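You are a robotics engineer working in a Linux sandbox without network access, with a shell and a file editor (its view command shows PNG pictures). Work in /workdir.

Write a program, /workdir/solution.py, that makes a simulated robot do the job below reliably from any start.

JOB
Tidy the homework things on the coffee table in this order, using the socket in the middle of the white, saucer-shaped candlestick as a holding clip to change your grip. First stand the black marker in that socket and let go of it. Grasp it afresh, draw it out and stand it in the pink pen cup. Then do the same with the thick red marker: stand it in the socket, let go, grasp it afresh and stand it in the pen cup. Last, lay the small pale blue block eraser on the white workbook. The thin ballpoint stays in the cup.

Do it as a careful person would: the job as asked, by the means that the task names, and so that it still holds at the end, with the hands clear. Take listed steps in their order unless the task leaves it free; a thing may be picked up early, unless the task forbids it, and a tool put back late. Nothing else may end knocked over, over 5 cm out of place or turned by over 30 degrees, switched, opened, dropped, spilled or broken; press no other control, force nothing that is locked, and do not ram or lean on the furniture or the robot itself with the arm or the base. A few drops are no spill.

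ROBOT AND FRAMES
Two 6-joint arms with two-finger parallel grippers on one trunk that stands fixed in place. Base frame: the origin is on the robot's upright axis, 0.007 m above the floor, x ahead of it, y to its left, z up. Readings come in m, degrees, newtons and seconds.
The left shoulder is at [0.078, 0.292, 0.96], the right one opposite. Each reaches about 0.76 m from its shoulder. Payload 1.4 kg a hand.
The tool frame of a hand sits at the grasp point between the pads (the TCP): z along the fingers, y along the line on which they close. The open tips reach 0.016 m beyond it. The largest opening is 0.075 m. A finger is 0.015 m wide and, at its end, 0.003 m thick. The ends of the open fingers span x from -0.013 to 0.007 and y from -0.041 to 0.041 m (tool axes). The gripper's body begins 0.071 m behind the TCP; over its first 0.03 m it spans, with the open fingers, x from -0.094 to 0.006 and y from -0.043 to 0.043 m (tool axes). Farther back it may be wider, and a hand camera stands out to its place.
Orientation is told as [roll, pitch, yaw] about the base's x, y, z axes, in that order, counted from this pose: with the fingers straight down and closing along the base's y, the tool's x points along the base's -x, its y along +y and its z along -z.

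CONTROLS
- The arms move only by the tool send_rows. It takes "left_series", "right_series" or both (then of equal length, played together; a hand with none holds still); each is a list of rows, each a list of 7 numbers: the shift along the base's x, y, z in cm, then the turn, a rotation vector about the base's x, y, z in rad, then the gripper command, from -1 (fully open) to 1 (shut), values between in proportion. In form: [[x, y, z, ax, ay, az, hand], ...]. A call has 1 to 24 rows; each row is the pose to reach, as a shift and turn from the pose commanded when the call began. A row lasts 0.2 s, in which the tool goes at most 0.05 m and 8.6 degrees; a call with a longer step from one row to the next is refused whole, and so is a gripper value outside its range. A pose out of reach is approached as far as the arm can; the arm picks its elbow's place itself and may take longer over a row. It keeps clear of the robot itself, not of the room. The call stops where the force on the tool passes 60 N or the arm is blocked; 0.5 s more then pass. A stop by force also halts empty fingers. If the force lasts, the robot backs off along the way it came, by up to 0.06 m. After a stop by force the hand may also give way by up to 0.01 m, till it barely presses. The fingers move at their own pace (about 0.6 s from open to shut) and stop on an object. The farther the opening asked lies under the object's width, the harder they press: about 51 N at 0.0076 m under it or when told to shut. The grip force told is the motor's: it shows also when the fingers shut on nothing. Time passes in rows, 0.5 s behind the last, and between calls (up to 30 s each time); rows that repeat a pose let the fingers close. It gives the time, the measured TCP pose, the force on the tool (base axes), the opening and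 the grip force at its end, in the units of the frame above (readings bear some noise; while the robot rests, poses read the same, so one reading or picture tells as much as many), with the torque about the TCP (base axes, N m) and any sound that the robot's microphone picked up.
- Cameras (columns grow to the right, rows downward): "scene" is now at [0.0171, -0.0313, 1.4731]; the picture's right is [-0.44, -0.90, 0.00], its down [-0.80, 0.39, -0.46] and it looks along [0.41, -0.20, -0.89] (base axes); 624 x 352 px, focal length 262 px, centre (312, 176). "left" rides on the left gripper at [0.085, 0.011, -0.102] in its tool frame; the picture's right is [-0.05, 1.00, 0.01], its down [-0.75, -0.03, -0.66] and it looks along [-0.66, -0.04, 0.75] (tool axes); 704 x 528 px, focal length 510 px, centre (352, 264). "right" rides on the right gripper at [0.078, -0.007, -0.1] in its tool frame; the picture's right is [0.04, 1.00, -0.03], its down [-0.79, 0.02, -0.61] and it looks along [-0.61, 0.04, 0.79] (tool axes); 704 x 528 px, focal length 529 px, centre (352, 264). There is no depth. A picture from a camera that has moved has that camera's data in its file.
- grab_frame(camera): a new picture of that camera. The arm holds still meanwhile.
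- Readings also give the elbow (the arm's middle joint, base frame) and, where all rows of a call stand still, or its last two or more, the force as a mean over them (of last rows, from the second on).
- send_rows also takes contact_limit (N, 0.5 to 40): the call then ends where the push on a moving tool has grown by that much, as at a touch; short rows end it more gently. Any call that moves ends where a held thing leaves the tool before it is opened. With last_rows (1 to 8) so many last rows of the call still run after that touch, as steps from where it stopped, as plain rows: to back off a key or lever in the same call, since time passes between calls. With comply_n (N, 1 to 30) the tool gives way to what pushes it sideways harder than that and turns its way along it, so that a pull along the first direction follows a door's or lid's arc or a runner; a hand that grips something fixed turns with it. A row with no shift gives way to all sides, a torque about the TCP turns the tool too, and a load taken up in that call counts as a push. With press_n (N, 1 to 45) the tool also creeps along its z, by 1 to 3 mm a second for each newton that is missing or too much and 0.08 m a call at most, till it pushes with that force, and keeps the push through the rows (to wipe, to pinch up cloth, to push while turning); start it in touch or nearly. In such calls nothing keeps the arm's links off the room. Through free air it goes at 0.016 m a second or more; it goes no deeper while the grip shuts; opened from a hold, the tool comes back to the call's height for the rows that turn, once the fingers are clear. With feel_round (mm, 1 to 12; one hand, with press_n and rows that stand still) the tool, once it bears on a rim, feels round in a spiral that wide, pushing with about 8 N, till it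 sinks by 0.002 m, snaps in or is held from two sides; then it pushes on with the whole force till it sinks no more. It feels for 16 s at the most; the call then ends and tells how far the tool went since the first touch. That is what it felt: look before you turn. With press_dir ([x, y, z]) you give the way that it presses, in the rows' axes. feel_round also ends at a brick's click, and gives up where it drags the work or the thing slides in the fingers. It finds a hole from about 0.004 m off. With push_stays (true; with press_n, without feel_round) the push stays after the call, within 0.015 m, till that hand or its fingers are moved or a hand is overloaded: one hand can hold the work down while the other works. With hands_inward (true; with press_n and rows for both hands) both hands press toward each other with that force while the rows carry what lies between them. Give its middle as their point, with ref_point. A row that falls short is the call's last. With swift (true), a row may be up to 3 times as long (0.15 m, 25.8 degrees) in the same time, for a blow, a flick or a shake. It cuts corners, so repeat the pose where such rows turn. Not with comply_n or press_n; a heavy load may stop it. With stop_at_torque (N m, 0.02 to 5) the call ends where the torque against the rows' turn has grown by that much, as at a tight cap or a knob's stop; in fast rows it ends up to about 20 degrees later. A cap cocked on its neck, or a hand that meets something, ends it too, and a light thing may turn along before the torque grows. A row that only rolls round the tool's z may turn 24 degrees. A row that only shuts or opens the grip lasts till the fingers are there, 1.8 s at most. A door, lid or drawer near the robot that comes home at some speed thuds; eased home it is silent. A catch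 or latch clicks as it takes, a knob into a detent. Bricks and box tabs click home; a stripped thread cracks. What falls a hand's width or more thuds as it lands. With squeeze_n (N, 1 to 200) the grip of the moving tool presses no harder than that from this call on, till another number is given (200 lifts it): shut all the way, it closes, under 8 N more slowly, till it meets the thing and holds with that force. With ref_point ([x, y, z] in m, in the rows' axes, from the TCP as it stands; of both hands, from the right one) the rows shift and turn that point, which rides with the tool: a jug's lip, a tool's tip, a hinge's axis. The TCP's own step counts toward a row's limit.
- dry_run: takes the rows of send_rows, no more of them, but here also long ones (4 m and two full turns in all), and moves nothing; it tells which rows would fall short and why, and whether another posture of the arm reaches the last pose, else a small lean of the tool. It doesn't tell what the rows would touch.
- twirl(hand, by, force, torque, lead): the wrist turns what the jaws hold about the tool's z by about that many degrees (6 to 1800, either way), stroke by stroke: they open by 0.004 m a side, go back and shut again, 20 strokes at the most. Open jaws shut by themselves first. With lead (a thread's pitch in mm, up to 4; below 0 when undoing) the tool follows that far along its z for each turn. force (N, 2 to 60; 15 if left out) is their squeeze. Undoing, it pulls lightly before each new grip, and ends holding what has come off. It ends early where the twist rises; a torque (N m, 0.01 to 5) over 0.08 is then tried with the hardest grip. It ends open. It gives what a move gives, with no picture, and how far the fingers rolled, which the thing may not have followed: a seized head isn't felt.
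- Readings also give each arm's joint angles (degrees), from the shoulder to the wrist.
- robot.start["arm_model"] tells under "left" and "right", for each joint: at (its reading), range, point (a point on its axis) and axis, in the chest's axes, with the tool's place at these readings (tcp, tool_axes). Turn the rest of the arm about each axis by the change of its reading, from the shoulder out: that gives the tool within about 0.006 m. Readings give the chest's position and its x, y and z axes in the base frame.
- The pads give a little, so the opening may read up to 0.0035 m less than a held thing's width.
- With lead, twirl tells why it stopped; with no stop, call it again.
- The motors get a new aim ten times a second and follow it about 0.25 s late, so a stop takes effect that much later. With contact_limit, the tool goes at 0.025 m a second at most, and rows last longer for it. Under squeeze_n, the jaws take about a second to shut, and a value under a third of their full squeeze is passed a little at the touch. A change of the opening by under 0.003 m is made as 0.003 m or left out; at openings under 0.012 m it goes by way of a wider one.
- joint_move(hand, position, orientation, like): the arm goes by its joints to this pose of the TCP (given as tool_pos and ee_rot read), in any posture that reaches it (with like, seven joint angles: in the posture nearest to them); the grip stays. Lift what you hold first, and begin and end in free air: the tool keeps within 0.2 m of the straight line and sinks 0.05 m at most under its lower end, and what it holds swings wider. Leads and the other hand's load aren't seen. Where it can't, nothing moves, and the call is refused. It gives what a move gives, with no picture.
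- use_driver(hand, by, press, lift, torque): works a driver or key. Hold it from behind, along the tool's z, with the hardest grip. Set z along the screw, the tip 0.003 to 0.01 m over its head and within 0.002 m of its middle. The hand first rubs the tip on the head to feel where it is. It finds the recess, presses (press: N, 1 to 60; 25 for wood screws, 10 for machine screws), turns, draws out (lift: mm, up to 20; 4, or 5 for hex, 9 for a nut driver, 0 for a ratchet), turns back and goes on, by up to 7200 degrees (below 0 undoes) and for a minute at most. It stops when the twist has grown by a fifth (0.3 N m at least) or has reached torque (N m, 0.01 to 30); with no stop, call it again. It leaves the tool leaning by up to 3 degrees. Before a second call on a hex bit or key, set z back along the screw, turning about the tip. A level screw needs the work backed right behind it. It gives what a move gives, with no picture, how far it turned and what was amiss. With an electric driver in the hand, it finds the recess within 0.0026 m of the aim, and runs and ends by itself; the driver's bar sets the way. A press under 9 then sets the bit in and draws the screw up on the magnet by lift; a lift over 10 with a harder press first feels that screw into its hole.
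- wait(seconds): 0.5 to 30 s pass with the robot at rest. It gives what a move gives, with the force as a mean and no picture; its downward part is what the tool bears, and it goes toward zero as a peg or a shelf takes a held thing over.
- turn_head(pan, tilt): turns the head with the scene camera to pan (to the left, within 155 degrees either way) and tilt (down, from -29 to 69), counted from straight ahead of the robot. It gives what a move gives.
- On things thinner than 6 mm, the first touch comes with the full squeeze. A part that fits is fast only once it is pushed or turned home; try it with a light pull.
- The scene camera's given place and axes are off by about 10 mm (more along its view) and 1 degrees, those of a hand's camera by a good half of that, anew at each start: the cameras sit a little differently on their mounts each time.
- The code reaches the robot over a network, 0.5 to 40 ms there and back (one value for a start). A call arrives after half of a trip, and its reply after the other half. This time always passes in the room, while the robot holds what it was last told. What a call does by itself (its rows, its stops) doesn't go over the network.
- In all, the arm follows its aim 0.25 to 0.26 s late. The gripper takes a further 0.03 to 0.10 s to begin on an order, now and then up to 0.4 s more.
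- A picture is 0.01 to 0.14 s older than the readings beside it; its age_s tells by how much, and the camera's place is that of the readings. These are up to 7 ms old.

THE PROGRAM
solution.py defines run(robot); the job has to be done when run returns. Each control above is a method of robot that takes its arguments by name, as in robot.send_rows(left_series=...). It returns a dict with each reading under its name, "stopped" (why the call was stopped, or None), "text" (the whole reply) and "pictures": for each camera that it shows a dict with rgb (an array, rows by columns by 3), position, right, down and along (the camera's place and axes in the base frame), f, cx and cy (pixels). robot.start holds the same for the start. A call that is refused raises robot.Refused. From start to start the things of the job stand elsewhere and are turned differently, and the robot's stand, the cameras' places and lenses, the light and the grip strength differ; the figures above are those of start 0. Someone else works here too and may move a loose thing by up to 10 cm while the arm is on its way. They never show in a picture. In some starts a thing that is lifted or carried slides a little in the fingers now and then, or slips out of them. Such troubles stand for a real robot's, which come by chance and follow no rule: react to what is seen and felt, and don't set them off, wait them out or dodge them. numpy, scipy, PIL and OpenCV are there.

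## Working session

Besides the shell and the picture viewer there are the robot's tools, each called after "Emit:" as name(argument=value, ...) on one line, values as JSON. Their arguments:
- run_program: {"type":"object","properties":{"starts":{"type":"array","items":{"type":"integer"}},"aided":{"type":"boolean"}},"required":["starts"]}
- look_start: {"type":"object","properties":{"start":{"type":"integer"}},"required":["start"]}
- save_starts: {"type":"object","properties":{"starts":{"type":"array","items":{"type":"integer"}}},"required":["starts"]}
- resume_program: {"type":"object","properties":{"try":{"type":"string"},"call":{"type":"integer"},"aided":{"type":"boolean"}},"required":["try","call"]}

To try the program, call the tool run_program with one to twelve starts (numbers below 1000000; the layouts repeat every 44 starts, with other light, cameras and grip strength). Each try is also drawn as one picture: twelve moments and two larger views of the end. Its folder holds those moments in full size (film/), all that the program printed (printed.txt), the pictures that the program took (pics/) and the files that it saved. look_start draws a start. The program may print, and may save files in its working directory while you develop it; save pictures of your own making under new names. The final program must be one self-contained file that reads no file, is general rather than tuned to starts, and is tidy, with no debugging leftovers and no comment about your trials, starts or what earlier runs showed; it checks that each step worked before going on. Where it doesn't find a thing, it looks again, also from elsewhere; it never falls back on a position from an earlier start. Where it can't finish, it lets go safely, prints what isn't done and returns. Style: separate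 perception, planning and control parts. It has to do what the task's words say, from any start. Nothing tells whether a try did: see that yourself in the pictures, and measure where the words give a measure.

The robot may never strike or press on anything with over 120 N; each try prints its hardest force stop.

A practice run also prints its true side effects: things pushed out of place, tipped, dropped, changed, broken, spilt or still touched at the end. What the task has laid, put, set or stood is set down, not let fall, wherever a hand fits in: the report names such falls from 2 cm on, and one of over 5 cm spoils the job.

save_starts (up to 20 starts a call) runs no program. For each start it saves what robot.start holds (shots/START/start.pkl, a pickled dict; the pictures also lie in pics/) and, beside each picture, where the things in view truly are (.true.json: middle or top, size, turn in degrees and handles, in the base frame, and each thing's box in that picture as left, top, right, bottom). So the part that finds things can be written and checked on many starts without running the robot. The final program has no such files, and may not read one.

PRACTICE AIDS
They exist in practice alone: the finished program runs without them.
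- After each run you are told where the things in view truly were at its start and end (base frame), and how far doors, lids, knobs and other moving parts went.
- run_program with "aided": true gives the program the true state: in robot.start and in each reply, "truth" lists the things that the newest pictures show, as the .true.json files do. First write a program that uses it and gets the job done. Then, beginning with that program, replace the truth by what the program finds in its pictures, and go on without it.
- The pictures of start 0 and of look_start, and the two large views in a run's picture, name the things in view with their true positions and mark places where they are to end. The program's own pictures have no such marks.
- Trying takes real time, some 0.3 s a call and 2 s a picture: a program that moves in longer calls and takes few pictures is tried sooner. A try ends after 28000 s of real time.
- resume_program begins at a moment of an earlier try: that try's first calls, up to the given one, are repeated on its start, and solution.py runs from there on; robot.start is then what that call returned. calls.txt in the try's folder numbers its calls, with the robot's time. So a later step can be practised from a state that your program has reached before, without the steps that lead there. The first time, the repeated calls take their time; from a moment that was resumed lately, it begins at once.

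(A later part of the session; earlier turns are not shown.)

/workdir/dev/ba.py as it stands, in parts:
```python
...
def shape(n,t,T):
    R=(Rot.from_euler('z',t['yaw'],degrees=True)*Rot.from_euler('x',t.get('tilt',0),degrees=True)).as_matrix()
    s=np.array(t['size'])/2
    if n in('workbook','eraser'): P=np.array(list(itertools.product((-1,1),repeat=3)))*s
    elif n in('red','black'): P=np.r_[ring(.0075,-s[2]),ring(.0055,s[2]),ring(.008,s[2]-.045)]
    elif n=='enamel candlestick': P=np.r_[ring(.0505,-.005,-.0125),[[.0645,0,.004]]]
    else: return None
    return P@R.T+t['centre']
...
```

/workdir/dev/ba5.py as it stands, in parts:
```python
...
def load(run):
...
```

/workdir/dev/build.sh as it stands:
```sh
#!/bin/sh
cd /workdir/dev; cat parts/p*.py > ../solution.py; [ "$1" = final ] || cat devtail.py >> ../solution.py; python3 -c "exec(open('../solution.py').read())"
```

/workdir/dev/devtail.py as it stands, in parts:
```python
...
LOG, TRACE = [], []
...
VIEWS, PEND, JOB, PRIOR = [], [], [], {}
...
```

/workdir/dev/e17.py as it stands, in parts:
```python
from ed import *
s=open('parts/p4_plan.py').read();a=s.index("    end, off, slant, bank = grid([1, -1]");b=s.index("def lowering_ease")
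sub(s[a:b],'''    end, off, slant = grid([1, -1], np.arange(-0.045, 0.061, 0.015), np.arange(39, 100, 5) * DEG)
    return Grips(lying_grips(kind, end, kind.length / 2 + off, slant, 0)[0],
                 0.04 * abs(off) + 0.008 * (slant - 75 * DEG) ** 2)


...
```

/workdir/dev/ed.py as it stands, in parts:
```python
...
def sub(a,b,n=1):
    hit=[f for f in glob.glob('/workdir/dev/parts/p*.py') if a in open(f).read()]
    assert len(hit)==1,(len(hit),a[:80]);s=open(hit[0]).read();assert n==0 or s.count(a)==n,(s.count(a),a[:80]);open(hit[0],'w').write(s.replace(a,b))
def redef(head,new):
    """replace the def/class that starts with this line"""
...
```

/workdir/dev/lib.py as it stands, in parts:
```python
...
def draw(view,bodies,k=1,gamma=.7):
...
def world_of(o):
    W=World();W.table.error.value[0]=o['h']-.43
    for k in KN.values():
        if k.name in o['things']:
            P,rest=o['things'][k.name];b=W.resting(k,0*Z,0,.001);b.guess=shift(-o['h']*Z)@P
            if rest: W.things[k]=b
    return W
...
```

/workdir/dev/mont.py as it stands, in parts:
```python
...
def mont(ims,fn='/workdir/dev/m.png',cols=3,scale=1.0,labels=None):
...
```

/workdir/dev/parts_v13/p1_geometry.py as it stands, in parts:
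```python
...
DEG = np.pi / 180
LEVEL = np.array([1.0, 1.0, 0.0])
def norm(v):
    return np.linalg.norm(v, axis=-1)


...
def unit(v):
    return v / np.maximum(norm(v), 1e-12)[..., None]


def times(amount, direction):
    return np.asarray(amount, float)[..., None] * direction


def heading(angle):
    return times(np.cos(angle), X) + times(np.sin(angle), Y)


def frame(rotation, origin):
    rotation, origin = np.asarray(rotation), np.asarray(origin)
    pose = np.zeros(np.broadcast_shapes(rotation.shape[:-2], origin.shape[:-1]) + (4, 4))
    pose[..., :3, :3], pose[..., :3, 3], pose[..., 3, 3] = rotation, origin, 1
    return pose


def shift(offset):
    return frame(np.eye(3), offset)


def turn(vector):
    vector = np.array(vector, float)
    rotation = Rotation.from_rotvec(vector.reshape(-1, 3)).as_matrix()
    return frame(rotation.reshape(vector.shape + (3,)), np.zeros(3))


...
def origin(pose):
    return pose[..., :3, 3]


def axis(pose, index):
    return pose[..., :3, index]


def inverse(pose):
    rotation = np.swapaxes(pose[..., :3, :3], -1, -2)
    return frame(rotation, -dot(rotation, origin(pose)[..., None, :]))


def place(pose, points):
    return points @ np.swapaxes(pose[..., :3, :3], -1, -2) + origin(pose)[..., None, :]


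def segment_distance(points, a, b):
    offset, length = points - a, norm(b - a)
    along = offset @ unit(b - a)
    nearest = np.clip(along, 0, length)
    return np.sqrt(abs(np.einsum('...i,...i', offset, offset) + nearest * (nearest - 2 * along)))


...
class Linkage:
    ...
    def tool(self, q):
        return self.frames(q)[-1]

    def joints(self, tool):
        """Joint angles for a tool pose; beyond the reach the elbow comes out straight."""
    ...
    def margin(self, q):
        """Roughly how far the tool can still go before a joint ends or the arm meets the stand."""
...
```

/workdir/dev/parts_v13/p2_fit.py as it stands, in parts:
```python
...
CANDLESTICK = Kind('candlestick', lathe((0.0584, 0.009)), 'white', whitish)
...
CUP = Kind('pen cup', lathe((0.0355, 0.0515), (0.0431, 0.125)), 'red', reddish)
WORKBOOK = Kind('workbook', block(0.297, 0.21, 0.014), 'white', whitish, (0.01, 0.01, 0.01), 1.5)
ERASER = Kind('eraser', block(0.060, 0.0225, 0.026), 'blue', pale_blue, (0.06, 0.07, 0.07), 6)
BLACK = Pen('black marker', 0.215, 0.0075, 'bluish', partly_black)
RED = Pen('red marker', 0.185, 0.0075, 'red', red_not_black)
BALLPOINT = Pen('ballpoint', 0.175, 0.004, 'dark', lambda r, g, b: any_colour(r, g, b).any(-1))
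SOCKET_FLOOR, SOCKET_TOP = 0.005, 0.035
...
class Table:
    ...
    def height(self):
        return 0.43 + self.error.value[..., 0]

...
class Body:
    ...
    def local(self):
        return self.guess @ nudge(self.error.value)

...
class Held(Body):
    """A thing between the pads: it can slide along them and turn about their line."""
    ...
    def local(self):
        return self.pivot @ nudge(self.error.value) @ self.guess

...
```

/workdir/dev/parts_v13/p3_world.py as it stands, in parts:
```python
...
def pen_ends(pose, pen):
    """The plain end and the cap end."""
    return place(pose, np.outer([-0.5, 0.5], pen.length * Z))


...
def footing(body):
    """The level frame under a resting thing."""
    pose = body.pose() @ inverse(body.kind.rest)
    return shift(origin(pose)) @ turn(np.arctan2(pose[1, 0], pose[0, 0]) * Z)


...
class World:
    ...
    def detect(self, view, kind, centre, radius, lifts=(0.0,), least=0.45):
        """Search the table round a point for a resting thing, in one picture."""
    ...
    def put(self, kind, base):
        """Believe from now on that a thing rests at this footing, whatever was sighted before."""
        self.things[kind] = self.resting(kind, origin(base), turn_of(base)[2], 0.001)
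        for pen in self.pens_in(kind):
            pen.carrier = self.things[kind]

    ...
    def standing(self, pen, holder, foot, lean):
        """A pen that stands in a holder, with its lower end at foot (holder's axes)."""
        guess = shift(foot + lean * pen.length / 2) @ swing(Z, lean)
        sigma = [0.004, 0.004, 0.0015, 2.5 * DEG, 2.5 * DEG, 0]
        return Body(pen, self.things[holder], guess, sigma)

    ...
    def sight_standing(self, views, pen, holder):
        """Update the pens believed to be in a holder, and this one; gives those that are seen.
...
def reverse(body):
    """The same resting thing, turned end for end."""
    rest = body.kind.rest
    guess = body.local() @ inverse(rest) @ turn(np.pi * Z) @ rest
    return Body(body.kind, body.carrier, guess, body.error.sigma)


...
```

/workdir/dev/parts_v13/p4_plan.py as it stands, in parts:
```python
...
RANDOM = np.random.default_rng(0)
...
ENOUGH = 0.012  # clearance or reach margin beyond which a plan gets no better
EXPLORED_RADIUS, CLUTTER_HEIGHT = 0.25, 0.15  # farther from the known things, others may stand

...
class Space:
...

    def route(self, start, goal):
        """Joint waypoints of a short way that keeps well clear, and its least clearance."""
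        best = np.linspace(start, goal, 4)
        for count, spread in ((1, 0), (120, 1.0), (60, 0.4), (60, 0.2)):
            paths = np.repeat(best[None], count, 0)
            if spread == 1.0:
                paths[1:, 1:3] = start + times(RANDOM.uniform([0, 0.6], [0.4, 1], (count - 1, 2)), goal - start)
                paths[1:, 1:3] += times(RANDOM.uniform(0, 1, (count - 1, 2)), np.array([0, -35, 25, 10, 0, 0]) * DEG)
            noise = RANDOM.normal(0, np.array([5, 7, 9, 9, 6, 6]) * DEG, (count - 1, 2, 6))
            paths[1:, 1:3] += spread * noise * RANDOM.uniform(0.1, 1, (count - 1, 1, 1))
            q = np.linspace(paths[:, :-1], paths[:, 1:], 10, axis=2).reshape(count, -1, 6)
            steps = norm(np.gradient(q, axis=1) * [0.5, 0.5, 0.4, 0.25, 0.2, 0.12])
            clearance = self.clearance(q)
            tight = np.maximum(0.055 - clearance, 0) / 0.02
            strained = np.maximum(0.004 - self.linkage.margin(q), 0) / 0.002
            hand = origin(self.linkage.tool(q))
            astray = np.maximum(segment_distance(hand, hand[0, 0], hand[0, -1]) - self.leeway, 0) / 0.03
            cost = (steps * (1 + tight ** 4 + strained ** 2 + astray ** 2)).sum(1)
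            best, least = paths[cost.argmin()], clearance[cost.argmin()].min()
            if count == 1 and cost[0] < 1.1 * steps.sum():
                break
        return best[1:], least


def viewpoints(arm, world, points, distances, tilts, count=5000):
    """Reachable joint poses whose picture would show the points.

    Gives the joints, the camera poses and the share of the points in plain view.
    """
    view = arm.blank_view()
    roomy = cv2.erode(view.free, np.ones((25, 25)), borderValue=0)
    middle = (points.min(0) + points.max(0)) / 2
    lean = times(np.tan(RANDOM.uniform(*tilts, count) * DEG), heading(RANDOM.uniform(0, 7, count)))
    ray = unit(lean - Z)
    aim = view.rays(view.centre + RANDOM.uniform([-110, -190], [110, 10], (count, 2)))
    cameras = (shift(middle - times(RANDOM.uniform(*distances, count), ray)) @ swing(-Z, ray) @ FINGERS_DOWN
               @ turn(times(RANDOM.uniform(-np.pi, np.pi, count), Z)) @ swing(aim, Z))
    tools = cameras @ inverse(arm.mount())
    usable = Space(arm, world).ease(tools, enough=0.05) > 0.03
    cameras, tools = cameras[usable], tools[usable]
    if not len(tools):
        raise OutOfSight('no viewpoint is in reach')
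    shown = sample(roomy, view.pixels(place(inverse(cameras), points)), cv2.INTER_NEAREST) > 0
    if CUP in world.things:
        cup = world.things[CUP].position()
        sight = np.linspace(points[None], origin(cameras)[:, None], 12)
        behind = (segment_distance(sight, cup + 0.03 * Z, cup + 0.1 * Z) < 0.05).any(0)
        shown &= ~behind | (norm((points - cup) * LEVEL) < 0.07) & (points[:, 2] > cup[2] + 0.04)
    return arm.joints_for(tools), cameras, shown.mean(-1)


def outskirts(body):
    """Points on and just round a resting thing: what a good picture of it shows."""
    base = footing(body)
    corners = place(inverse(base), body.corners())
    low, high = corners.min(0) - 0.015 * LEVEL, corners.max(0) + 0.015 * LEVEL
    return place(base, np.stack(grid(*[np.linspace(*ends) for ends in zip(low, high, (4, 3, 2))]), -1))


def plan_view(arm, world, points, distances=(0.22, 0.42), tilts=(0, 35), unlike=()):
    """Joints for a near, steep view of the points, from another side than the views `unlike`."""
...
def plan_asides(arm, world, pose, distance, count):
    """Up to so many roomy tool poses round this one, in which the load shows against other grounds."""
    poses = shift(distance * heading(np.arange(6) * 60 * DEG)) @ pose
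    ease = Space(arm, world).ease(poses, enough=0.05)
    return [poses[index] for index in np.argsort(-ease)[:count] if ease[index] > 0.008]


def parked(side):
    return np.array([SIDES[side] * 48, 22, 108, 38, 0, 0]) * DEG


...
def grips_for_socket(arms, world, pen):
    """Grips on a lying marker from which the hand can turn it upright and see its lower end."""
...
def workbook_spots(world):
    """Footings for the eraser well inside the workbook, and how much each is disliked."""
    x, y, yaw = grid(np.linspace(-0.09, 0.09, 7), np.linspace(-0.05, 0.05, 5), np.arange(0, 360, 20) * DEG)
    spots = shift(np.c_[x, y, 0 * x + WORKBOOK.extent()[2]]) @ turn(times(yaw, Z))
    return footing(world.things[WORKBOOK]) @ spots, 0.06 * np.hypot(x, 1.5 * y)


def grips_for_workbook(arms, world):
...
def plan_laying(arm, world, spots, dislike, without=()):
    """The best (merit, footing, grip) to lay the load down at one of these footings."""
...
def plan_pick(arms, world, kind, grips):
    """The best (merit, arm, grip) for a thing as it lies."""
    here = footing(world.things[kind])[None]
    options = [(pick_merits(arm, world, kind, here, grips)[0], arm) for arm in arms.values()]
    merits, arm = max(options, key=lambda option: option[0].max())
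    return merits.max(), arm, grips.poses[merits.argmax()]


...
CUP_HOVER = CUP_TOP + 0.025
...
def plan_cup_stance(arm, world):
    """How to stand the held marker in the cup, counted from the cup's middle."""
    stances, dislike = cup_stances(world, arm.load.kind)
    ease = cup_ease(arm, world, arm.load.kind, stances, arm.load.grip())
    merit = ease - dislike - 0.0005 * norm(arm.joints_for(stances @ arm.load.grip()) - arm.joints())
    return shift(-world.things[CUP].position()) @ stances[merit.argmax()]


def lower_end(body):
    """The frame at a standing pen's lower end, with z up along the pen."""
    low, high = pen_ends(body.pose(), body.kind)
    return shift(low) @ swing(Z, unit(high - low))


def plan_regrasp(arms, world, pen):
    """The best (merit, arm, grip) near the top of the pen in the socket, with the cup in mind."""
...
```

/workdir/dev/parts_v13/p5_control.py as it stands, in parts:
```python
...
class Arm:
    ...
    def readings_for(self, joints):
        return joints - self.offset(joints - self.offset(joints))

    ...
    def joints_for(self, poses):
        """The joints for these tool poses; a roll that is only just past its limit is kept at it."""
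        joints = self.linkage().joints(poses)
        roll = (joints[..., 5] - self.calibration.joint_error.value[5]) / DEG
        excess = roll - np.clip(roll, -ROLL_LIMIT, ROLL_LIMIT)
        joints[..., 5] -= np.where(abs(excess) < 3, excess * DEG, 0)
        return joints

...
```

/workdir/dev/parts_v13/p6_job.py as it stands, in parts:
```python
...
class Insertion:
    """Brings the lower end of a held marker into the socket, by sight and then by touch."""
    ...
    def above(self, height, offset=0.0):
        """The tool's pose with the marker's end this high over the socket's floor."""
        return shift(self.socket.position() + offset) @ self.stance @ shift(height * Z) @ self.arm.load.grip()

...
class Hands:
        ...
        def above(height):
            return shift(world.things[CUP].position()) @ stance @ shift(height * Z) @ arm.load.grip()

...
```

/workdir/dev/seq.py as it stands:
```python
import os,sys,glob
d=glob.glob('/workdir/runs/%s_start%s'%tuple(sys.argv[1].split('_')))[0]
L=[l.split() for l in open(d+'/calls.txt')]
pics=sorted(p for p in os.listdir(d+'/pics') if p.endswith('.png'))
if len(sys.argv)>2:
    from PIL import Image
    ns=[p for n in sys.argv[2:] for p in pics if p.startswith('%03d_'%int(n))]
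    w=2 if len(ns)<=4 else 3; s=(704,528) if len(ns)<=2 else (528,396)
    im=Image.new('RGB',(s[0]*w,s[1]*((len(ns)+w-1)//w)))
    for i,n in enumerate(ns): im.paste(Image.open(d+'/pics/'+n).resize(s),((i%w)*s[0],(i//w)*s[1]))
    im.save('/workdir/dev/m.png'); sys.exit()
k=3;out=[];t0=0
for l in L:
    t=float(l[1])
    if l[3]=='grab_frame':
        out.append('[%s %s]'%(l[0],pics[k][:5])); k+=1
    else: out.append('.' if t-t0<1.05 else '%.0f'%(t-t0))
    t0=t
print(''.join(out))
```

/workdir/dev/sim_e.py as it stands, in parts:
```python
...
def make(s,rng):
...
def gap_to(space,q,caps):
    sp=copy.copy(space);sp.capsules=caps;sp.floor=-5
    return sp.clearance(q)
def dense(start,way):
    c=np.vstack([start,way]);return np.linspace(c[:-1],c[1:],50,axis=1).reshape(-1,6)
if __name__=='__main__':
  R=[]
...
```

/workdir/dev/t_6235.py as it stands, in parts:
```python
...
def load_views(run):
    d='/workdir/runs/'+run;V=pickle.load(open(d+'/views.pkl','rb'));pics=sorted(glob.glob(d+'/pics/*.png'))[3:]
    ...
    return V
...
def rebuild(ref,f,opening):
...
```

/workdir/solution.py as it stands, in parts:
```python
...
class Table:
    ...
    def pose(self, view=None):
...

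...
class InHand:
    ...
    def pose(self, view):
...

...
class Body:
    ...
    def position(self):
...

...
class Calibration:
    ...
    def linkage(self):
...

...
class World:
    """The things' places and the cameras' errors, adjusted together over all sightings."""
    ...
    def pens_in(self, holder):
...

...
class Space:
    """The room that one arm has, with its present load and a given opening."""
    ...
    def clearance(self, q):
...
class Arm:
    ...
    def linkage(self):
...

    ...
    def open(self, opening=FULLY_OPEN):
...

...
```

```bash
cd /workdir/dev && cat > inj7.py <<'E'

# trace routes and the pens' leans; no faults
ROUTES = []
_route = Space.route
def _rt(s, start, goal):
    way, cl = _route(s, start, goal); W = JOB[0].world
    ROUTES.append(dict(i=len(LOG) - 1, side=s.linkage.side, start=start, way=way, cl=cl, ends=(s.clearance(start), s.clearance(goal)), things={k.name: b.pose() for k, b in W.things.items()}))
    if cl < 0.03: TRACE.append('%d ROUTE %.0f ends %.0f %.0f' % (len(LOG) - 1, cl * 1e3, s.clearance(start) * 1e3, s.clearance(goal) * 1e3))
    pickle.dump(ROUTES, open('routes.pkl', 'wb'))
    return way, cl
Space.route = _rt
_ss = World.sight_standing
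def _sst(s, views, pen, holder):
    r = _ss(s, views, pen, holder)
    TRACE.append('%d STANDING %s | %s' % (len(LOG) - 1, [k.name for k in r], [(b.kind.name[:3], ((b.position() - s.things[holder].position()) * 1e3).round().tolist()) for b in s.pens_in(holder)])); return r
World.sight_standing = _sst
E
./build.sh && cat inj6.py inj7.py >> ../solution.py && python3 -c "exec(open('../solution.py').read())"
```

```text
(no output)
```

Emit:
run_program(starts=[6381,6374], aided=true)

```text
start 6381: the program ran to its end; ended at 797 s after 497 calls; force stops 0; side effects: none; picture: runs/063_start6381/film.png
truly, at the start (base frame, m): marker middle [0.292, -0.146, 0.448], turned -84.0 degrees; white candlestick top [0.416, 0.093, 0.446], turned 16.0 degrees; marker middle [0.277, -0.124, 0.448], turned -84.0 degrees; eraser middle [0.321, 0.049, 0.453], turned -20.0 degrees; workbook middle [0.541, -0.413, 0.448], turned 17.0 degrees; ballpoint pen middle [0.43, -0.046, 0.527], turned -11.0 degrees; pen cup middle [0.427, -0.066, 0.503], turned -11.0 degrees; enamel candlestick middle [0.428, 0.097, 0.458], turned 16.0 degrees; coffee table middle [0.436, -0.039, 0.221], turned -86.0 degrees; glass middle [0.565, 0.357, 0.506], turned -84.0 degrees
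truly, at the end (base frame, m): marker middle [0.411, -0.063, 0.552], turned 52.0 degrees; white candlestick top [0.421, 0.099, 0.446], turned 16.0 degrees; marker middle [0.437, -0.065, 0.537], turned 60.0 degrees; eraser middle [0.54, -0.412, 0.467], turned -93.0 degrees; workbook middle [0.542, -0.413, 0.448], turned 17.0 degrees
Trying again: the red marker is not seen where it was.
Trying again: the eraser is not seen where it was.

start 6374: the program ran to its end; ended at 523 s after 318 calls; force stops 0; side effects: pen cup was pushed out of place; picture: runs/063_start6374/film.png
truly, at the start (base frame, m): marker middle [0.273, 0.122, 0.449], turned -85.0 degrees; white candlestick top [0.406, 0.411, 0.447], turned 5.0 degrees; marker middle [0.263, 0.19, 0.449], turned -85.0 degrees; eraser middle [0.301, 0.33, 0.454], turned 116.0 degrees; workbook middle [0.553, 0.031, 0.449], turned -76.0 degrees; enamel candlestick middle [0.418, 0.412, 0.459], turned 5.0 degrees; ballpoint pen middle [0.458, 0.255, 0.528], turned -86.0 degrees; pen cup middle [0.439, 0.253, 0.504], turned -85.0 degrees; coffee table middle [0.425, 0.272, 0.22], turned -87.0 degrees; glass middle [0.563, 0.669, 0.507], turned -85.0 degrees
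truly, at the end (base frame, m): marker middle [0.482, 0.251, 0.55], turned -152.0 degrees; white candlestick top [0.415, 0.397, 0.447], turned 16.0 degrees; marker middle [0.46, 0.258, 0.537], turned 95.0 degrees; eraser middle [0.552, 0.034, 0.468], turned 54.0 degrees; workbook middle [0.553, 0.031, 0.449], turned -76.0 degrees; enamel candlestick middle [0.427, 0.401, 0.459], turned 16.0 degrees; glass middle [0.563, 0.669, 0.507], turned -85.0 degrees; ballpoint pen middle [0.466, 0.247, 0.525], turned -28.0 degrees
Trying again: the black marker is not seen where it was.
Trying again: the candlestick is not seen where it was.
```

```bash
cd /workdir/dev && cp final_v13.py ../solution.py; grep "ROUTE\|STANDING\|!!\|plan_\|grasp(" ../runs/063_start6381/trace.txt | sed 's/  */ /g' | cut -c1-170; echo; grep "ROUTE\|STANDING\|!!\|plan_\|grasp(\|touch_down\|check(pen cup\|measure" ../runs/063_start6374/trace.txt | sed 's/  */ /g' | cut -c1-150; python3 seq.py 063_6374
```

```text
30 ROUTE 29 ends 29 40
47 STANDING ['ballpoint'] | [('bal', [4.0, 20.0, 84.0])]
 51 plan_pick(black marker) -> -0.0096 right
 51 plan_relay(black marker) -> 0.0065 right
 64 grasp(right black marker)
 83 plan_pick(black marker) -> 0.0057 right
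 96 grasp(right black marker)
104 ROUTE 22 ends 90 22
106 ROUTE 23 ends 23 50
188 STANDING ['black marker'] | [('bla', [22.0, 39.0, 102.0])]
196 STANDING ['ballpoint'] | [('bal', [4.0, 19.0, 86.0])]
196 plan_regrasp(black marker) -> 0.0116 left
203 grasp(left black marker)
213 ROUTE 23 ends 62 23
247 STANDING ['black marker', 'ballpoint'] | [('bal', [5.0, 20.0, 85.0]), ('bla', [-15.0, 2.0, 111.0])]
247 advance_marker(red marker) !! the red marker is not seen where it was
249 plan_pick(red marker) -> -0.0471 left
249 plan_relay(red marker) -> 0.0112 right
249 ROUTE 21 ends 35 21
253 ROUTE 20 ends 20 74
257 plan_pick(red marker) -> -0.0060 right
257 plan_relay(red marker) -> 0.0116 right
272 grasp(right red marker)
275 ROUTE 25 ends 54 25
289 ROUTE 22 ends 22 58
293 plan_pick(red marker) -> 0.0065 left
294 ROUTE 24 ends 47 24
308 grasp(left red marker)
311 ROUTE 23 ends 23 49
316 ROUTE 27 ends 40 27
318 ROUTE 27 ends 27 36
392 STANDING ['red marker'] | [('red', [1.0, 2.0, 98.0])]
400 STANDING ['black marker', 'ballpoint'] | [('bal', [4.0, 18.0, 86.0]), ('bla', [-17.0, 2.0, 111.0])]
400 plan_regrasp(red marker) -> 0.0110 right
406 grasp(right red marker)
416 ROUTE 23 ends 47 23
451 STANDING ['black marker', 'red marker', 'ballpoint'] | [('bal', [3.0, 19.0, 84.0]), ('bla', [-16.0, 2.0, 112.0]), ('red', [11.0, 1.0, 95.0])]
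451 advance_eraser() !! the eraser is not seen where it was
457 plan_pick(eraser) -> 0.0103 right
465 plan_pick(eraser) -> 0.0103 right
474 grasp(right eraser)
477 ROUTE 29 ends 60 72

 35 check(pen cup) -> 0.0018
 37 check(pen cup) -> 0.0025
37 STANDING ['ballpoint'] | [('bal', [22.0, 3.0, 86.0])]
 37 advance_marker(black marker) !! the black marker is not seen where it was
 41 plan_pick(black marker) -> 0.0058 left
41 ROUTE 9 ends 52 9
44 ROUTE 11 ends 11 53
 51 plan_pick(black marker) -> 0.0115 left
51 ROUTE 29 ends 89 29
 57 touch_down(left 0.0080) -> -0.0039
 63 grasp(left black marker)
66 ROUTE 28 ends 28 84
 69 measure_held(black marker:0.00) -> black marker:0.58 well 1 end 0.79 slant 61->61 slide 3
 71 measure_held(black marker:0.00) -> black marker:0.57 well 1 end 0.79 slant 61->61 slide 3
 73 measure_held(black marker:0.00) -> black marker:0.57 well 1 end 0.83 slant 61->60 slide 3
 75 measure_held(black marker:0.00) -> black marker:0.56 well 1 end 0.83 slant 61->60 slide 3
 78 measure_held(black marker:0.00) -> black marker:0.55 well 1 end 0.83 slant 61->60 slide 3
 81 measure_held(black marker:0.00) -> black marker:0.54 well 1 end 0.86 slant 61->60 slide 3
 82 touch_down(left 0.0120 [-0. -0. -1.]) -> inf
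 90 touch_down(left 0.0220 [-0. -0. -1.]) -> -0.0029
103 STANDING ['black marker'] | [('bla', [1.0, 2.0, 113.0])]
105 check(pen cup) -> 0.0014
107 check(pen cup) -> 0.0014
109 check(pen cup) -> 0.0009
109 STANDING ['ballpoint'] | [('bal', [20.0, 3.0, 85.0])]
109 plan_regrasp(black marker) -> 0.0119 left
115 grasp(left black marker)
125 ROUTE 23 ends 63 23
127 measure_held(black marker:0.00) -> black marker:0.70 well 1 end 0.81 slant 10->10 slide 2
127 check(pen cup) -> 0.0012
129 touch_down(left 0.0450 [-0.02 0.05 -1. ]) -> -0.0040
152 check(pen cup) -> 0.0025
154 check(pen cup) -> nan
154 STANDING ['black marker', 'ballpoint'] | [('bal', [19.0, 3.0, 84.0]), ('bla', [23.0, -16.0, 109.0])]
156 plan_pick(red marker) -> 0.0048 left
156 ROUTE 9 ends 33 9
162 touch_down(left 0.0080) -> -0.0039
168 grasp(left red marker)
171 ROUTE 10 ends 10 53
174 measure_held(red marker:0.00) -> red marker:0.56 well 1 end 0.58 slant 62->60 slide 6
176 measure_held(red marker:0.00) -> red marker:0.55 well 1 end 0.74 slant 62->60 slide 6
178 measure_held(red marker:0.00) -> red marker:0.53 well 1 end 0.79 slant 62->61 slide 5
180 measure_held(red marker:0.00) -> red marker:0.54 well 1 end 0.76 slant 62->61 slide 5
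183 measure_held(red marker:0.00) -> red marker:0.54 well 1 end 0.75 slant 62->61 slide 4
186 measure_held(red marker:0.00) -> red marker:0.54 well 1 end 0.81 slant 62->61 slide 5
188 touch_down(left 0.0120 [-0.09 0.05 -0.99]) -> inf
195 touch_down(left 0.0220 [-0.09 0.05 -0.99]) -> -0.0036
204 advance_marker(red marker) !! the candlestick is not seen where it was
208 STANDING ['red marker'] | [('red', [28.0, -24.0, 92.0])]
210 check(pen cup) -> 0.0035
212 check(pen cup) -> 0.0029
214 check(pen cup) -> 0.0010
214 STANDING ['black marker', 'ballpoint'] | [('bal', [21.0, 2.0, 87.0]), ('bla', [23.0, -16.0, 113.0])]
214 plan_regrasp(red marker) -> 0.0116 left
221 STANDING ['red marker'] | [('red', [28.0, -24.0, 89.0])]
223 check(pen cup) -> 0.0025
225 check(pen cup) -> 0.0048
227 check(pen cup) -> 0.0021
227 STANDING ['black marker', 'ballpoint'] | [('bal', [19.0, 3.0, 87.0]), ('bla', [23.0, -16.0, 110.0])]
227 plan_regrasp(red marker) -> 0.0112 left
234 grasp(left red marker)
244 ROUTE 23 ends 67 23
246 measure_held(red marker:0.00) -> red marker:0.44 well 1 end 0.83 slant 10->9 slide 0
246 check(pen cup) -> 0.0009
248 touch_down(left 0.0450 [ 0.02 -0.05 -1. ]) -> 0.0066
275 check(pen cup) -> 0.0027
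277 check(pen cup) -> 0.0003
277 STANDING ['black marker', 'ballpoint'] | [('bal', [19.0, -1.0, 87.0]), ('bla', [23.0, -17.0, 109.0]), ('red', [-2.0, 15.0, 90.0])]
279 check(pen cup) -> 0.0016
279 STANDING ['black marker', 'red marker', 'ballpoint'] | [('bal', [20.0, -1.0, 88.0]), ('bla', [23.0, -17.0, 110.0]), ('red', [1.0, 26.0, 97.0])]
284 plan_pick(eraser) -> 0.0070 left
284 ROUTE 25 ends 79 25
290 touch_down(left -0.0010) -> -0.0034
295 grasp(left eraser)
298 ROUTE 8 ends 31 72
302 touch_down(left) -> -0.0049
5231[5 007_s]3[7 009_l]52[10 013_l]4[12 016_l]4[14 018_l]65.[18 024_l]4[20 026_l]5[22 029_l]41[25 033_s]4[27 035_l]7.[30 039_l]6.[33 043_l]3[35 045_l]4[37 048_l]3[39 050_l]4[41 053_l]6[43 056_l]16.[47 061_l]4[49 063_l]3[51 066_l]5[53 068_l]21111....[63 080_l]31263[69 088_l]2[71 090_l]2[73 092_l]3[75 094_l]31[78 098_l]41[81 101_l]41.......1.....2224[101 124_l]4[103 126_l]4[105 129_l]2[107 131_l]3[109 133_l]5[111 136_l]22113111123[123 149_l]2[125 151_l]2[127 153_l]211.................1212[152 180_l]3[154 183_l]6[156 185_l]6[158 187_l]11111....[168 198_l]21263[174 205_l]2[176 207_l]2[178 209_l]2[180 211_l]31[183 214_l]41[186 218_l]411......1.....2222[206 239_l]5[208 241_l]3[210 244_l]4[212 246_l]3[214 248_l]7.[217 251_l]2[219 253_l]4[221 256_l]4[223 258_l]3[225 260_l]4[227 262_l]74[230 266_l]21114151122[242 279_l]2[244 281_l]2[246 283_l]211.....................1214[275 313_l]5[277 315_l]8[279 318_l]8[281 320_l]61[284 323_l]5[286 325_l]21111....31261[301 341_s]21......1215[314 354_l]4[316 356_l]62
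```

```bash
cd /workdir/dev && cat > t_6381.py <<'E'
from t_6235 import *
ref=load_views('063_start6381');P='/workdir/runs/062_start6381/pics/%d_right.png'
W=world_of(ref[-1]);U=[rebuild(ref,P%n,.075) for n in(583,585)]
for v in U:
    c=W.detect(v,CUP,W.things[CUP].position(),.1);S=shift(W.things[CUP].position()-c.position());v.o['cam']=S@v.o['cam'];v.o['tool']=S@v.o['tool']
for k in (BLACK,BALLPOINT): W.things[k]=W.standing(k,CUP,0*Z,Z)
print('seen in the cup:',[k.name for k in W.sight_standing(U,RED,CUP)])
for b in W.pens_in(CUP): print(b.kind.name,b.score,((pen_ends(b.pose(),b.kind)-W.things[CUP].position())*1e3).round().tolist())
pickle.dump({b.kind.name:b.local() for b in W.pens_in(CUP)},open('pens6381.pkl','wb'))
mont([draw(v,W.pens_in(CUP))[0:360,200:560] for v in U],cols=2,labels=['a','b'])
E
python3 t_6381.py
```

```text
seen in the cup: ['black marker', 'red marker']
black marker 0.6551663536365986 [[-11.0, 3.0, 4.0], [-15.0, 5.0, 219.0]]
ballpoint 0.0 [[0.0, 0.0, 0.0], [0.0, 0.0, 175.0]]
red marker 0.5923855877364457 [[4.0, -2.0, 4.0], [44.0, -8.0, 184.0]]
```

View /workdir/dev/m.png

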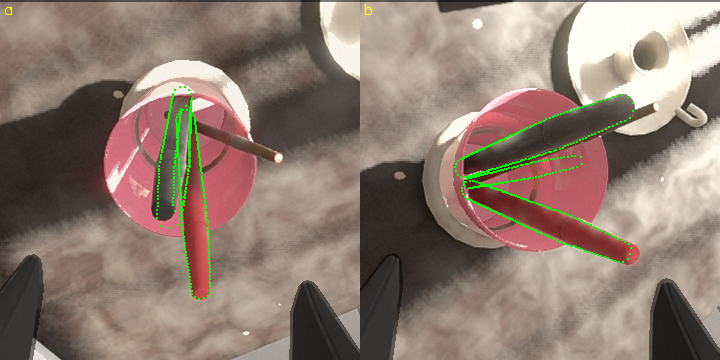

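```bash
cd /workdir/dev && cat > sim_r.py <<'E'
from sim_e import *
import pickle,time
def true_space(sp):
    sp=copy.copy(sp);sp.balls=sp.balls.copy()
    if sp.balls.shape[1]==4: sp.balls[:,3]+=ENOUGH*(sp.balls[:,3]<0)
    return sp
def judge(J,arm,goal):
    W=J.world;sp=Space(arm,W,other_stays=True);t=time.time();way,cl=sp.route(arm.joints(),goal);t=time.time()-t
    q=dense(arm.joints(),way);ts=true_space(sp)
    caps=[(*pen_ends(b.pose(),b.kind),b.kind.radius) for b in W.pens_in(CUP)]+[(*place(W.things[CUP].pose(),np.outer([.03,.1],Z)),.046)]
    g=gap_to(ts,q,caps);c=ts.clearance(q);hand=origin(arm.linkage().tool(q))
    return np.array([c.min(),min(c[0],c[-1]),g.min(),min(g[0],g[-1]),hand[:,2].max()-sp.floor,segment_distance(hand*LEVEL,hand[0]*LEVEL,hand[-1]*LEVEL).max(),arm.linkage().margin(q).min(),norm(np.diff(hand,axis=0)).sum(),t])*1e3
HEAD='least ends cup cup-ends top aside margin length ms'
def carry(J):
    W=J.world
    merit,arm,grip=plan_pick(J.arms,W,ERASER,grips_for_workbook(J.arms,W))
    if merit<0: return None
    goal=footing(W.things[ERASER])@grip;arm.load=Held(ERASER,inverse(goal)@W.things.pop(ERASER).pose());arm.opening=.024
    arm.told_joints=arm.readings_for(arm.joints_for(shift(.05*Z)@goal))
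    spots,dislike=workbook_spots(W);_,spot,g2=plan_laying(arm,W,spots,dislike,without=[WORKBOOK])
    return arm,arm.joints_for(shift(.06*Z)@spot@g2)
def case(s):
    J,T=make(s,np.random.default_rng(0));W=J.world
    ends={1:{BLACK:([-11,3,4],[-15,5,219]),RED:([4,-2,4],[44,-8,184]),BALLPOINT:([0,-8,4],[8,48,170])},
          38:{BLACK:([8,-10,4],[38,-24,215]),RED:([0,5,4],[2,47,186]),BALLPOINT:([-8,0,4],[48,-2,170])}}[s]
    for k,(a,b) in ends.items(): W.things[k]=W.standing(k,CUP,np.array(a)/1e3,unit(np.subtract(b,a)/1.))
    return J
if __name__=='__main__':
    print(HEAD)
    for s in(1,38):
        J=case(s);arm,goal=carry(J)
        R=np.array([judge(J,arm,goal) for _ in range(40)]);print(s);print(np.quantile(R,[0,.1,.5,1],axis=0))
E
python3 sim_r.py
```

```text
least ends cup cup-ends top aside margin length ms
1
[[ -4.5  44.4  -4.5  61.8 116.6  48.7  50.1 593.3 183.4]
 [  3.7  44.4   3.7  61.8 164.5  68.4  55.2 616.8 257.2]
 [ 24.5  44.4  24.8  61.8 200.6  84.2  55.2 648.6 267.1]
 [ 37.4  44.4  37.4  61.8 267.8 161.8  55.2 751.3 472.5]]
38
[[ 16.1  46.3  16.1  74.7 100.7  10.4  -0.4 392.  190.5]
 [ 19.5  46.3  19.5  74.7 132.5  26.3   3.1 421.8 255.3]
 [ 30.8  46.3  31.1  74.7 171.5  64.6  13.3 456.6 266.6]
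 [ 42.2  46.3  43.8  74.7 214.1 116.8  29.4 597.7 822.6]]
```

```bash
cd /workdir/dev && cat ed.py && cat > e34.py <<'E'
import re
f='parts/p4_plan.py';s=open(f).read()
a=s.index('    def route(self, start, goal):');b=s.index('\n\ndef viewpoints')
s=s[:a]+'''    def rate(self, paths):
        """For paths through joint waypoints: cost, least clearance, and by how much it falls short at worst.

        The wanted clearance tapers toward what the two ends have.
        """
        q = np.linspace(paths[:, :-1], paths[:, 1:], 15, axis=2).reshape(len(paths), -1, 6)
        steps = norm(np.gradient(q, axis=1) * [0.5, 0.5, 0.4, 0.25, 0.2, 0.12])
        clearance, hand = self.clearance(q), origin(self.linkage.tool(q))
        tapers = [clearance[0, end] + 0.3 * norm(hand - hand[0, end]) for end in (0, -1)]
        shortfall = np.maximum(np.minimum(np.min(tapers, 0), WELL_CLEAR) - clearance, 0).max(1)
        tight = np.maximum(WELL_CLEAR - clearance, 0) / 0.02
        strained = np.maximum(0.004 - self.linkage.margin(q), 0) / 0.002
        flattened = hand * [1, 1, 0.6]
        astray = np.maximum(segment_distance(flattened, *flattened[0, [0, -1]]) - self.leeway, 0) / 0.03
        cost = (steps * (1 + tight ** 4 + strained ** 2 + astray ** 2)).sum(1) + (shortfall / 0.012) ** 3
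        return cost, clearance.min(1), shortfall

    def route(self, start, goal):
        """Joint waypoints of a short way that keeps well clear, and its least clearance."""
        best = np.linspace(start, goal, 4)
        (cost,), (least,), _ = self.rate(best[None])
        if cost < 1.1 * norm((goal - start) * JOINT_LEVERS):
            return best[1:], least
        for _ in range(4):
            for count, spread in ((120, 1.0), (60, 0.4), (60, 0.2)):
                paths = np.repeat(best[None], count + 1, 0)
                if spread == 1.0:
                    paths[1:, 1:3] = start + times(RANDOM.uniform([0, 0.6], [0.4, 1], (count, 2)), goal - start)
                    paths[1:, 1:3] += times(RANDOM.uniform(0, 1, (count, 2)), RAISING)
                noise = RANDOM.normal(0, np.array([5, 7, 9, 9, 6, 6]) * DEG, (count, 2, 6))
                paths[1:, 1:3] += spread * noise * RANDOM.uniform(0.1, 1, (count, 1, 1))
                costs, leasts, shortfalls = self.rate(paths)
                best, least, shortfall = (values[costs.argmin()] for values in (paths, leasts, shortfalls))
            if shortfall < 0.01:
                break
        return best[1:], least
'''+s[b:]
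s=s.replace('* [0.5, 0.5, 0.4, 0.25, 0.2, 0.12])','* JOINT_LEVERS)')
s=s.replace('''EXPLORED_RADIUS, CLUTTER''','''WELL_CLEAR = 0.055  # clearance wanted on the way from one place to another
JOINT_LEVERS = np.array([0.5, 0.5, 0.4, 0.25, 0.2, 0.12])  # roughly how far each joint moves the hand
RAISING = np.array([0, -35, 25, 10, 0, 0]) * DEG  # a change of the joints that lifts the hand
EXPLORED_RADIUS, CLUTTER''',1)
open(f,'w').write(s)
E
python3 e34.py && python3 sim_r.py
```

```text
import glob
def sub(a,b,n=1):
    hit=[f for f in glob.glob('/workdir/dev/parts/p*.py') if a in open(f).read()]
    assert len(hit)==1,(len(hit),a[:80]);s=open(hit[0]).read();assert n==0 or s.count(a)==n,(s.count(a),a[:80]);open(hit[0],'w').write(s.replace(a,b))
def redef(head,new):
    """replace the def/class that starts with this line"""
    hit=[f for f in glob.glob('/workdir/dev/parts/p*.py') if '\n'+head in open(f).read()];assert len(hit)==1,(hit,head)
    L=open(hit[0]).read().split('\n');I=[i for i,l in enumerate(L) if l.startswith(head)];assert len(I)==1,head;i=I[0];ind=len(head)-len(head.lstrip());j=i+1
    while j<len(L) and (not L[j].strip() or len(L[j])-len(L[j].lstrip())>ind): j+=1
    k=j
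    while not L[k-1].strip(): k-=1
    open(hit[0],'w').write('\n'.join(L[:i]+(new.strip('\n').split('\n')+L[k:] if new.strip() else L[j:])))
least ends cup cup-ends top aside margin length ms
1
[[  30.2   44.4   33.    61.8  245.    57.3   48.6  733.1  367. ]
 [  34.2   44.4   34.3   61.8  253.6   74.2   54.1  753.8  440.5]
 [  35.5   44.4   35.5   61.8  276.4   99.4   55.2  809.2  509.1]
 [  40.2   44.4   40.2   61.8  301.1  147.    55.2  900.8 1171.5]]
38
[[  33.5   46.3   33.5   74.7  132.8   26.2  -11.3  427.4  406.6]
 [  37.2   46.3   37.2   74.7  154.2   37.8   -0.4  472.9  483.8]
 [  46.2   46.3   46.7   74.7  214.7   63.     3.9  504.2 1014.9]
 [  46.3   46.3   54.5   74.7  314.4  155.6   29.4  794.5 2260.1]]
```

```bash
cd /workdir/dev && cat > e35.py <<'E'
from ed import *
redef('    def rate(self, paths):','''
    def rate(self, paths):
        """For paths through joint waypoints: cost, least clearance, and how much room lacks at the worst spot.

        The room that is wanted tapers toward what the two ends have.
        """
        q = np.linspace(paths[:, :-1], paths[:, 1:], 15, axis=2).reshape(len(paths), -1, 6)
        clearance, margin, hand = self.clearance(q), self.linkage.margin(q), origin(self.linkage.tool(q))
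        room = np.minimum(clearance, WELL_CLEAR + 10 * np.minimum(margin, 0))
        wanted = np.min([room[0, end] + 0.3 * norm(hand - hand[0, end]) for end in (0, -1)], 0)
        lack = (np.minimum(wanted, WELL_CLEAR) - room).max(1)
        tight = np.maximum(WELL_CLEAR - clearance, 0) / 0.02
        strained = np.maximum(0.004 - margin, 0) / 0.002
        flattened = hand * [1, 1, 0.6]
        astray = np.maximum(segment_distance(flattened, *flattened[0, [0, -1]]) - self.leeway, 0) / 0.03
        steps = norm(np.gradient(q, axis=1) * JOINT_LEVERS)
        cost = (steps * (1 + tight ** 4 + strained ** 2 + astray ** 2)).sum(1) + (lack / 0.012) ** 3
        return cost, clearance.min(1), lack
''')
sub('''                costs, leasts, shortfalls = self.rate(paths)
                best, least, shortfall = (values[costs.argmin()] for values in (paths, leasts, shortfalls))
            if shortfall < 0.01:''','''                costs, leasts, lacks = self.rate(paths)
                best, least, lack = (values[costs.argmin()] for values in (paths, leasts, lacks))
            if lack < 0.01:''')
E
python3 e35.py; cat > sim_all.py <<'E'
from sim_r import *
from multiprocessing import Pool
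def at(arm,pose): arm.told_joints=arm.readings_for(arm.joints_for(pose))
def one(s):
    global RANDOM
    out=[]
    try: J,T=make(s%44,np.random.default_rng(s))
    except KeyError: return out
    W=J.world;zt=W.table.height()
    import sim_e
    def go(tag,arm,pose=None,q=None):
        st=sim_e.RANDOM.bit_generator.state
        q=arm.joints_for(pose) if q is None else q
        out.append((tag,s,judge(J,arm,q)));arm.told_joints=arm.readings_for(q);sim_e.RANDOM.bit_generator.state=st
    def park():
        for a in J.arms.values():
            a.load=None;a.opening=.075
            if norm(a.joints()-parked(a.side))>.3: go('park',a,q=parked(a.side))
    sim_e.RANDOM.bit_generator.state=np.random.default_rng(s).bit_generator.state
    red=W.things.pop(RED);t=T['red'];W.put(RED,shift(np.r_[t['centre'][:2],zt])@turn((t['yaw']+90)*DEG*Z))
    for flip in(0,1):
        merit,arm,grip=plan_pick(J.arms,W,RED,grips_for_socket(J.arms,W,RED))
        if merit>0: break
        W.things[RED]=reverse(W.things[RED])
    if merit>0:
        goal=footing(W.things[RED])@grip
        go('view',arm,q=plan_view(arm,W,outskirts(W.things[RED])));go('topick',arm,shift(.06*Z)@goal)
        held=inverse(goal)@W.things.pop(RED).pose();along=unit(axis(held,2)*[1,0,1])
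        arm.load=Held(RED,frame(np.transpose([np.cross(Y,along),Y,along]),origin(held)*[1,0,1]));arm.opening=.014;at(arm,shift(.05*Z)@goal)
        I=Insertion(arm,W)
        for k,p in enumerate(plan_asides(arm,W,I.above(.1),.05,3)+[I.above(.1)]): go('tosocket' if k==0 else 'aside',arm,p)
        arm.load=None;arm.opening=.075;go('view',arm,q=plan_view(arm,W,outskirts(W.things[CUP])))
    park()
    W.things[RED]=W.standing(RED,CANDLESTICK,SOCKET_FLOOR*Z,unit(Z+.25*heading(s)));W.things[RED].score=.6
    merit,arm,grip=plan_regrasp(J.arms,W,RED);foot=lower_end(W.things[RED])
    go('view',arm,q=plan_view(arm,W,outskirts(W.things[CUP])));go('toregrasp',arm,foot@grip@shift(-.06*Z))
    held=inverse(foot@grip)@W.things.pop(RED).pose();along=unit(axis(held,2)*[1,0,1])
    arm.load=Held(RED,frame(np.transpose([np.cross(Y,along),Y,along]),origin(held)*[1,0,1]));arm.opening=.014;at(arm,shift(origin(foot)+.06*Z)@grip)
    hover=shift(W.things[CUP].position())@plan_cup_stance(arm,W)@shift(CUP_HOVER*Z)@arm.load.grip()
    for k,p in enumerate(plan_asides(arm,W,hover,.07,2)+[hover]): go('tocup' if k==0 else 'cupaside',arm,p)
    W.things[RED]=red;park()
    c=carry(J)
    if c:
        arm,goal=c;L,q=arm.load,arm.joints();arm.load=None;arm.opening=.075;arm.told_joints=arm.readings_for(parked(arm.side))
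        go('view',arm,q=plan_view(arm,W,outskirts(W.things[WORKBOOK]),(.22,.54)));go('topick',arm,q=q);arm.load=L;arm.opening=.024
        go('eraser',arm,q=goal)
    return out
if __name__=='__main__':
    with Pool(4) as p: R=sum(p.map(one,range(88),1),[])
    pickle.dump(R,open('routes_%s.pkl'%src,'wb'));print(HEAD)
    for tag in dict.fromkeys(r[0] for r in R):
        A=np.array([r[2] for r in R if r[0]==tag]);print(tag,len(A),'cup<12:',(A[:,2]<12).sum(),'cup<20:',(A[:,2]<20).sum(),'any<10',(A[:,0]<10).sum(),'margin<-2:',(A[:,6]<-2).sum());print(np.quantile(A,[0,.5,1],axis=0).round().astype(int))
E
nproc; export OMP_NUM_THREADS=1 OPENBLAS_NUM_THREADS=1; time python3 sim_all.py parts_v13
```

```text
2
least ends cup cup-ends top aside margin length ms
view 274 cup<12: 3 cup<20: 9 any<10 2 margin<-2: 0
[[   6    6    6    6  219    2    4   73    2]
 [  47   49   56   71  362   82   32  490    7]
 [  88   99  448  448  419  248   74 1027  653]]
topick 124 cup<12: 4 cup<20: 6 any<10 10 margin<-2: 1
[[  2   3   2   3  92   2  -2  48   3]
 [ 35  40  44  65 201  44  27 298 417]
 [ 56  59 124 166 429 175  77 807 650]]
tosocket 64 cup<12: 0 cup<20: 2 any<10 0 margin<-2: 0
[[ 10  10  15  35 198  12  11 278   7]
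 [ 28  28  32  54 213  42  30 360 554]
 [ 44  50  58  71 284  85  48 477 773]]
aside 187 cup<12: 2 cup<20: 15 any<10 2 margin<-2: 0
[[  9   9   9   9 196   0   3  49   2]
 [ 49  49  68  69 210   1  25  52   7]
 [ 70  73 179 179 280  75  49 241 943]]
park 150 cup<12: 0 cup<20: 1 any<10 0 margin<-2: 0
[[ 19  19  19  19 347  17   7 210   2]
 [ 49  49  93  94 364 113  37 605   7]
 [ 56  56 138 147 391 193  74 826 412]]
toregrasp 86 cup<12: 0 cup<20: 2 any<10 0 margin<-2: 0
[[ 13  13  19  19 216   4   6 106   3]
 [ 34  37  47  58 275  20  23 200 418]
 [ 45  50 122 142 352  92  80 337 628]]
tocup 86 cup<12: 0 cup<20: 0 any<10 0 margin<-2: 0
[[ 25  25  25  26 311   0   9 114   3]
 [ 25  25  39  48 317  12  37 187  18]
 [ 25  25  55  55 389  65 126 381 705]]
cupaside 172 cup<12: 86 cup<20: 90 any<10 0 margin<-2: 0
[[ 10  10  10  10 312   1   3  69   3]
 [ 14  14  14  14 340  10  36 108 524]
 [ 47  53  47  53 403  86 134 249 864]]
eraser 60 cup<12: 5 cup<20: 8 any<10 5 margin<-2: 0
[[-16  10 -16  10  92   2   4 277   7]
 [ 34  49  36  72 124  56  40 475 546]
 [ 51  52  63 178 262 117  62 679 788]]
real	2m42.377s
user	4m57.214s
sys	0m3.441s
```

```bash
cd /workdir/dev && export OMP_NUM_THREADS=1 OPENBLAS_NUM_THREADS=1; time python3 sim_all.py parts
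```

```text
least ends cup cup-ends top aside margin length ms
view 274 cup<12: 2 cup<20: 7 any<10 2 margin<-2: 0
[[   6    6    6    6  220    2    4   73    2]
 [  48   49   58   71  362   81   32  493    8]
 [  88   99  448  448  419  189   74  861 2627]]
topick 124 cup<12: 3 cup<20: 6 any<10 9 margin<-2: 0
[[   3    3    3    3   96    2    2   48    3]
 [  39   40   49   65  194   45   28  301  645]
 [  56   59  124  166  519  151   77  890 2573]]
tosocket 64 cup<12: 0 cup<20: 2 any<10 0 margin<-2: 0
[[  10   10   18   35  198    9    2  290  626]
 [  28   28   40   54  240   44   30  411  848]
 [  50   50   58   71  349  151   49  669 3446]]
aside 187 cup<12: 2 cup<20: 15 any<10 2 margin<-2: 0
[[   9    9    9    9  195    0    3   49    2]
 [  49   49   68   69  210    3   25   54   12]
 [  70   73  179  179  304   56   49  229 1161]]
park 150 cup<12: 0 cup<20: 1 any<10 0 margin<-2: 0
[[ 19  19  19  19 347  17   7 210   2]
 [ 49  49  93  94 365 114  37 605   8]
 [ 56  56 138 147 393 193  74 826 773]]
toregrasp 86 cup<12: 0 cup<20: 2 any<10 0 margin<-2: 0
[[ 13  13  19  19 235   5   6 112   7]
 [ 37  37  51  58 284  24  22 223 653]
 [ 50  50 122 142 382  80  80 399 928]]
tocup 86 cup<12: 0 cup<20: 0 any<10 0 margin<-2: 0
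[[  25   25   26   26  312    0    9  114    3]
 [  25   25   44   48  317   20   37  208  803]
 [  25   25   55   55  426   76  126  476 1207]]
cupaside 172 cup<12: 86 cup<20: 90 any<10 0 margin<-2: 0
[[  10   10   10   10  312    1    4   69    2]
 [  14   14   14   14  339   16   36  116  808]
 [  47   53   47   53  442   58  139  326 1223]]
eraser 60 cup<12: 1 cup<20: 5 any<10 1 margin<-2: 0
[[  10   10   10   10   92   11   -1  277  610]
 [  46   49   50   72  182   53   40  521  843]
 [  52   52   76  178  284  141   62  785 3272]]
real	3m49.975s
user	7m3.185s
sys	0m8.767s
```

```bash
cd /workdir/dev && python3 seq.py 061_6374 65 73 78 80 84 87 99 120 132
```

```text
(no output)
```

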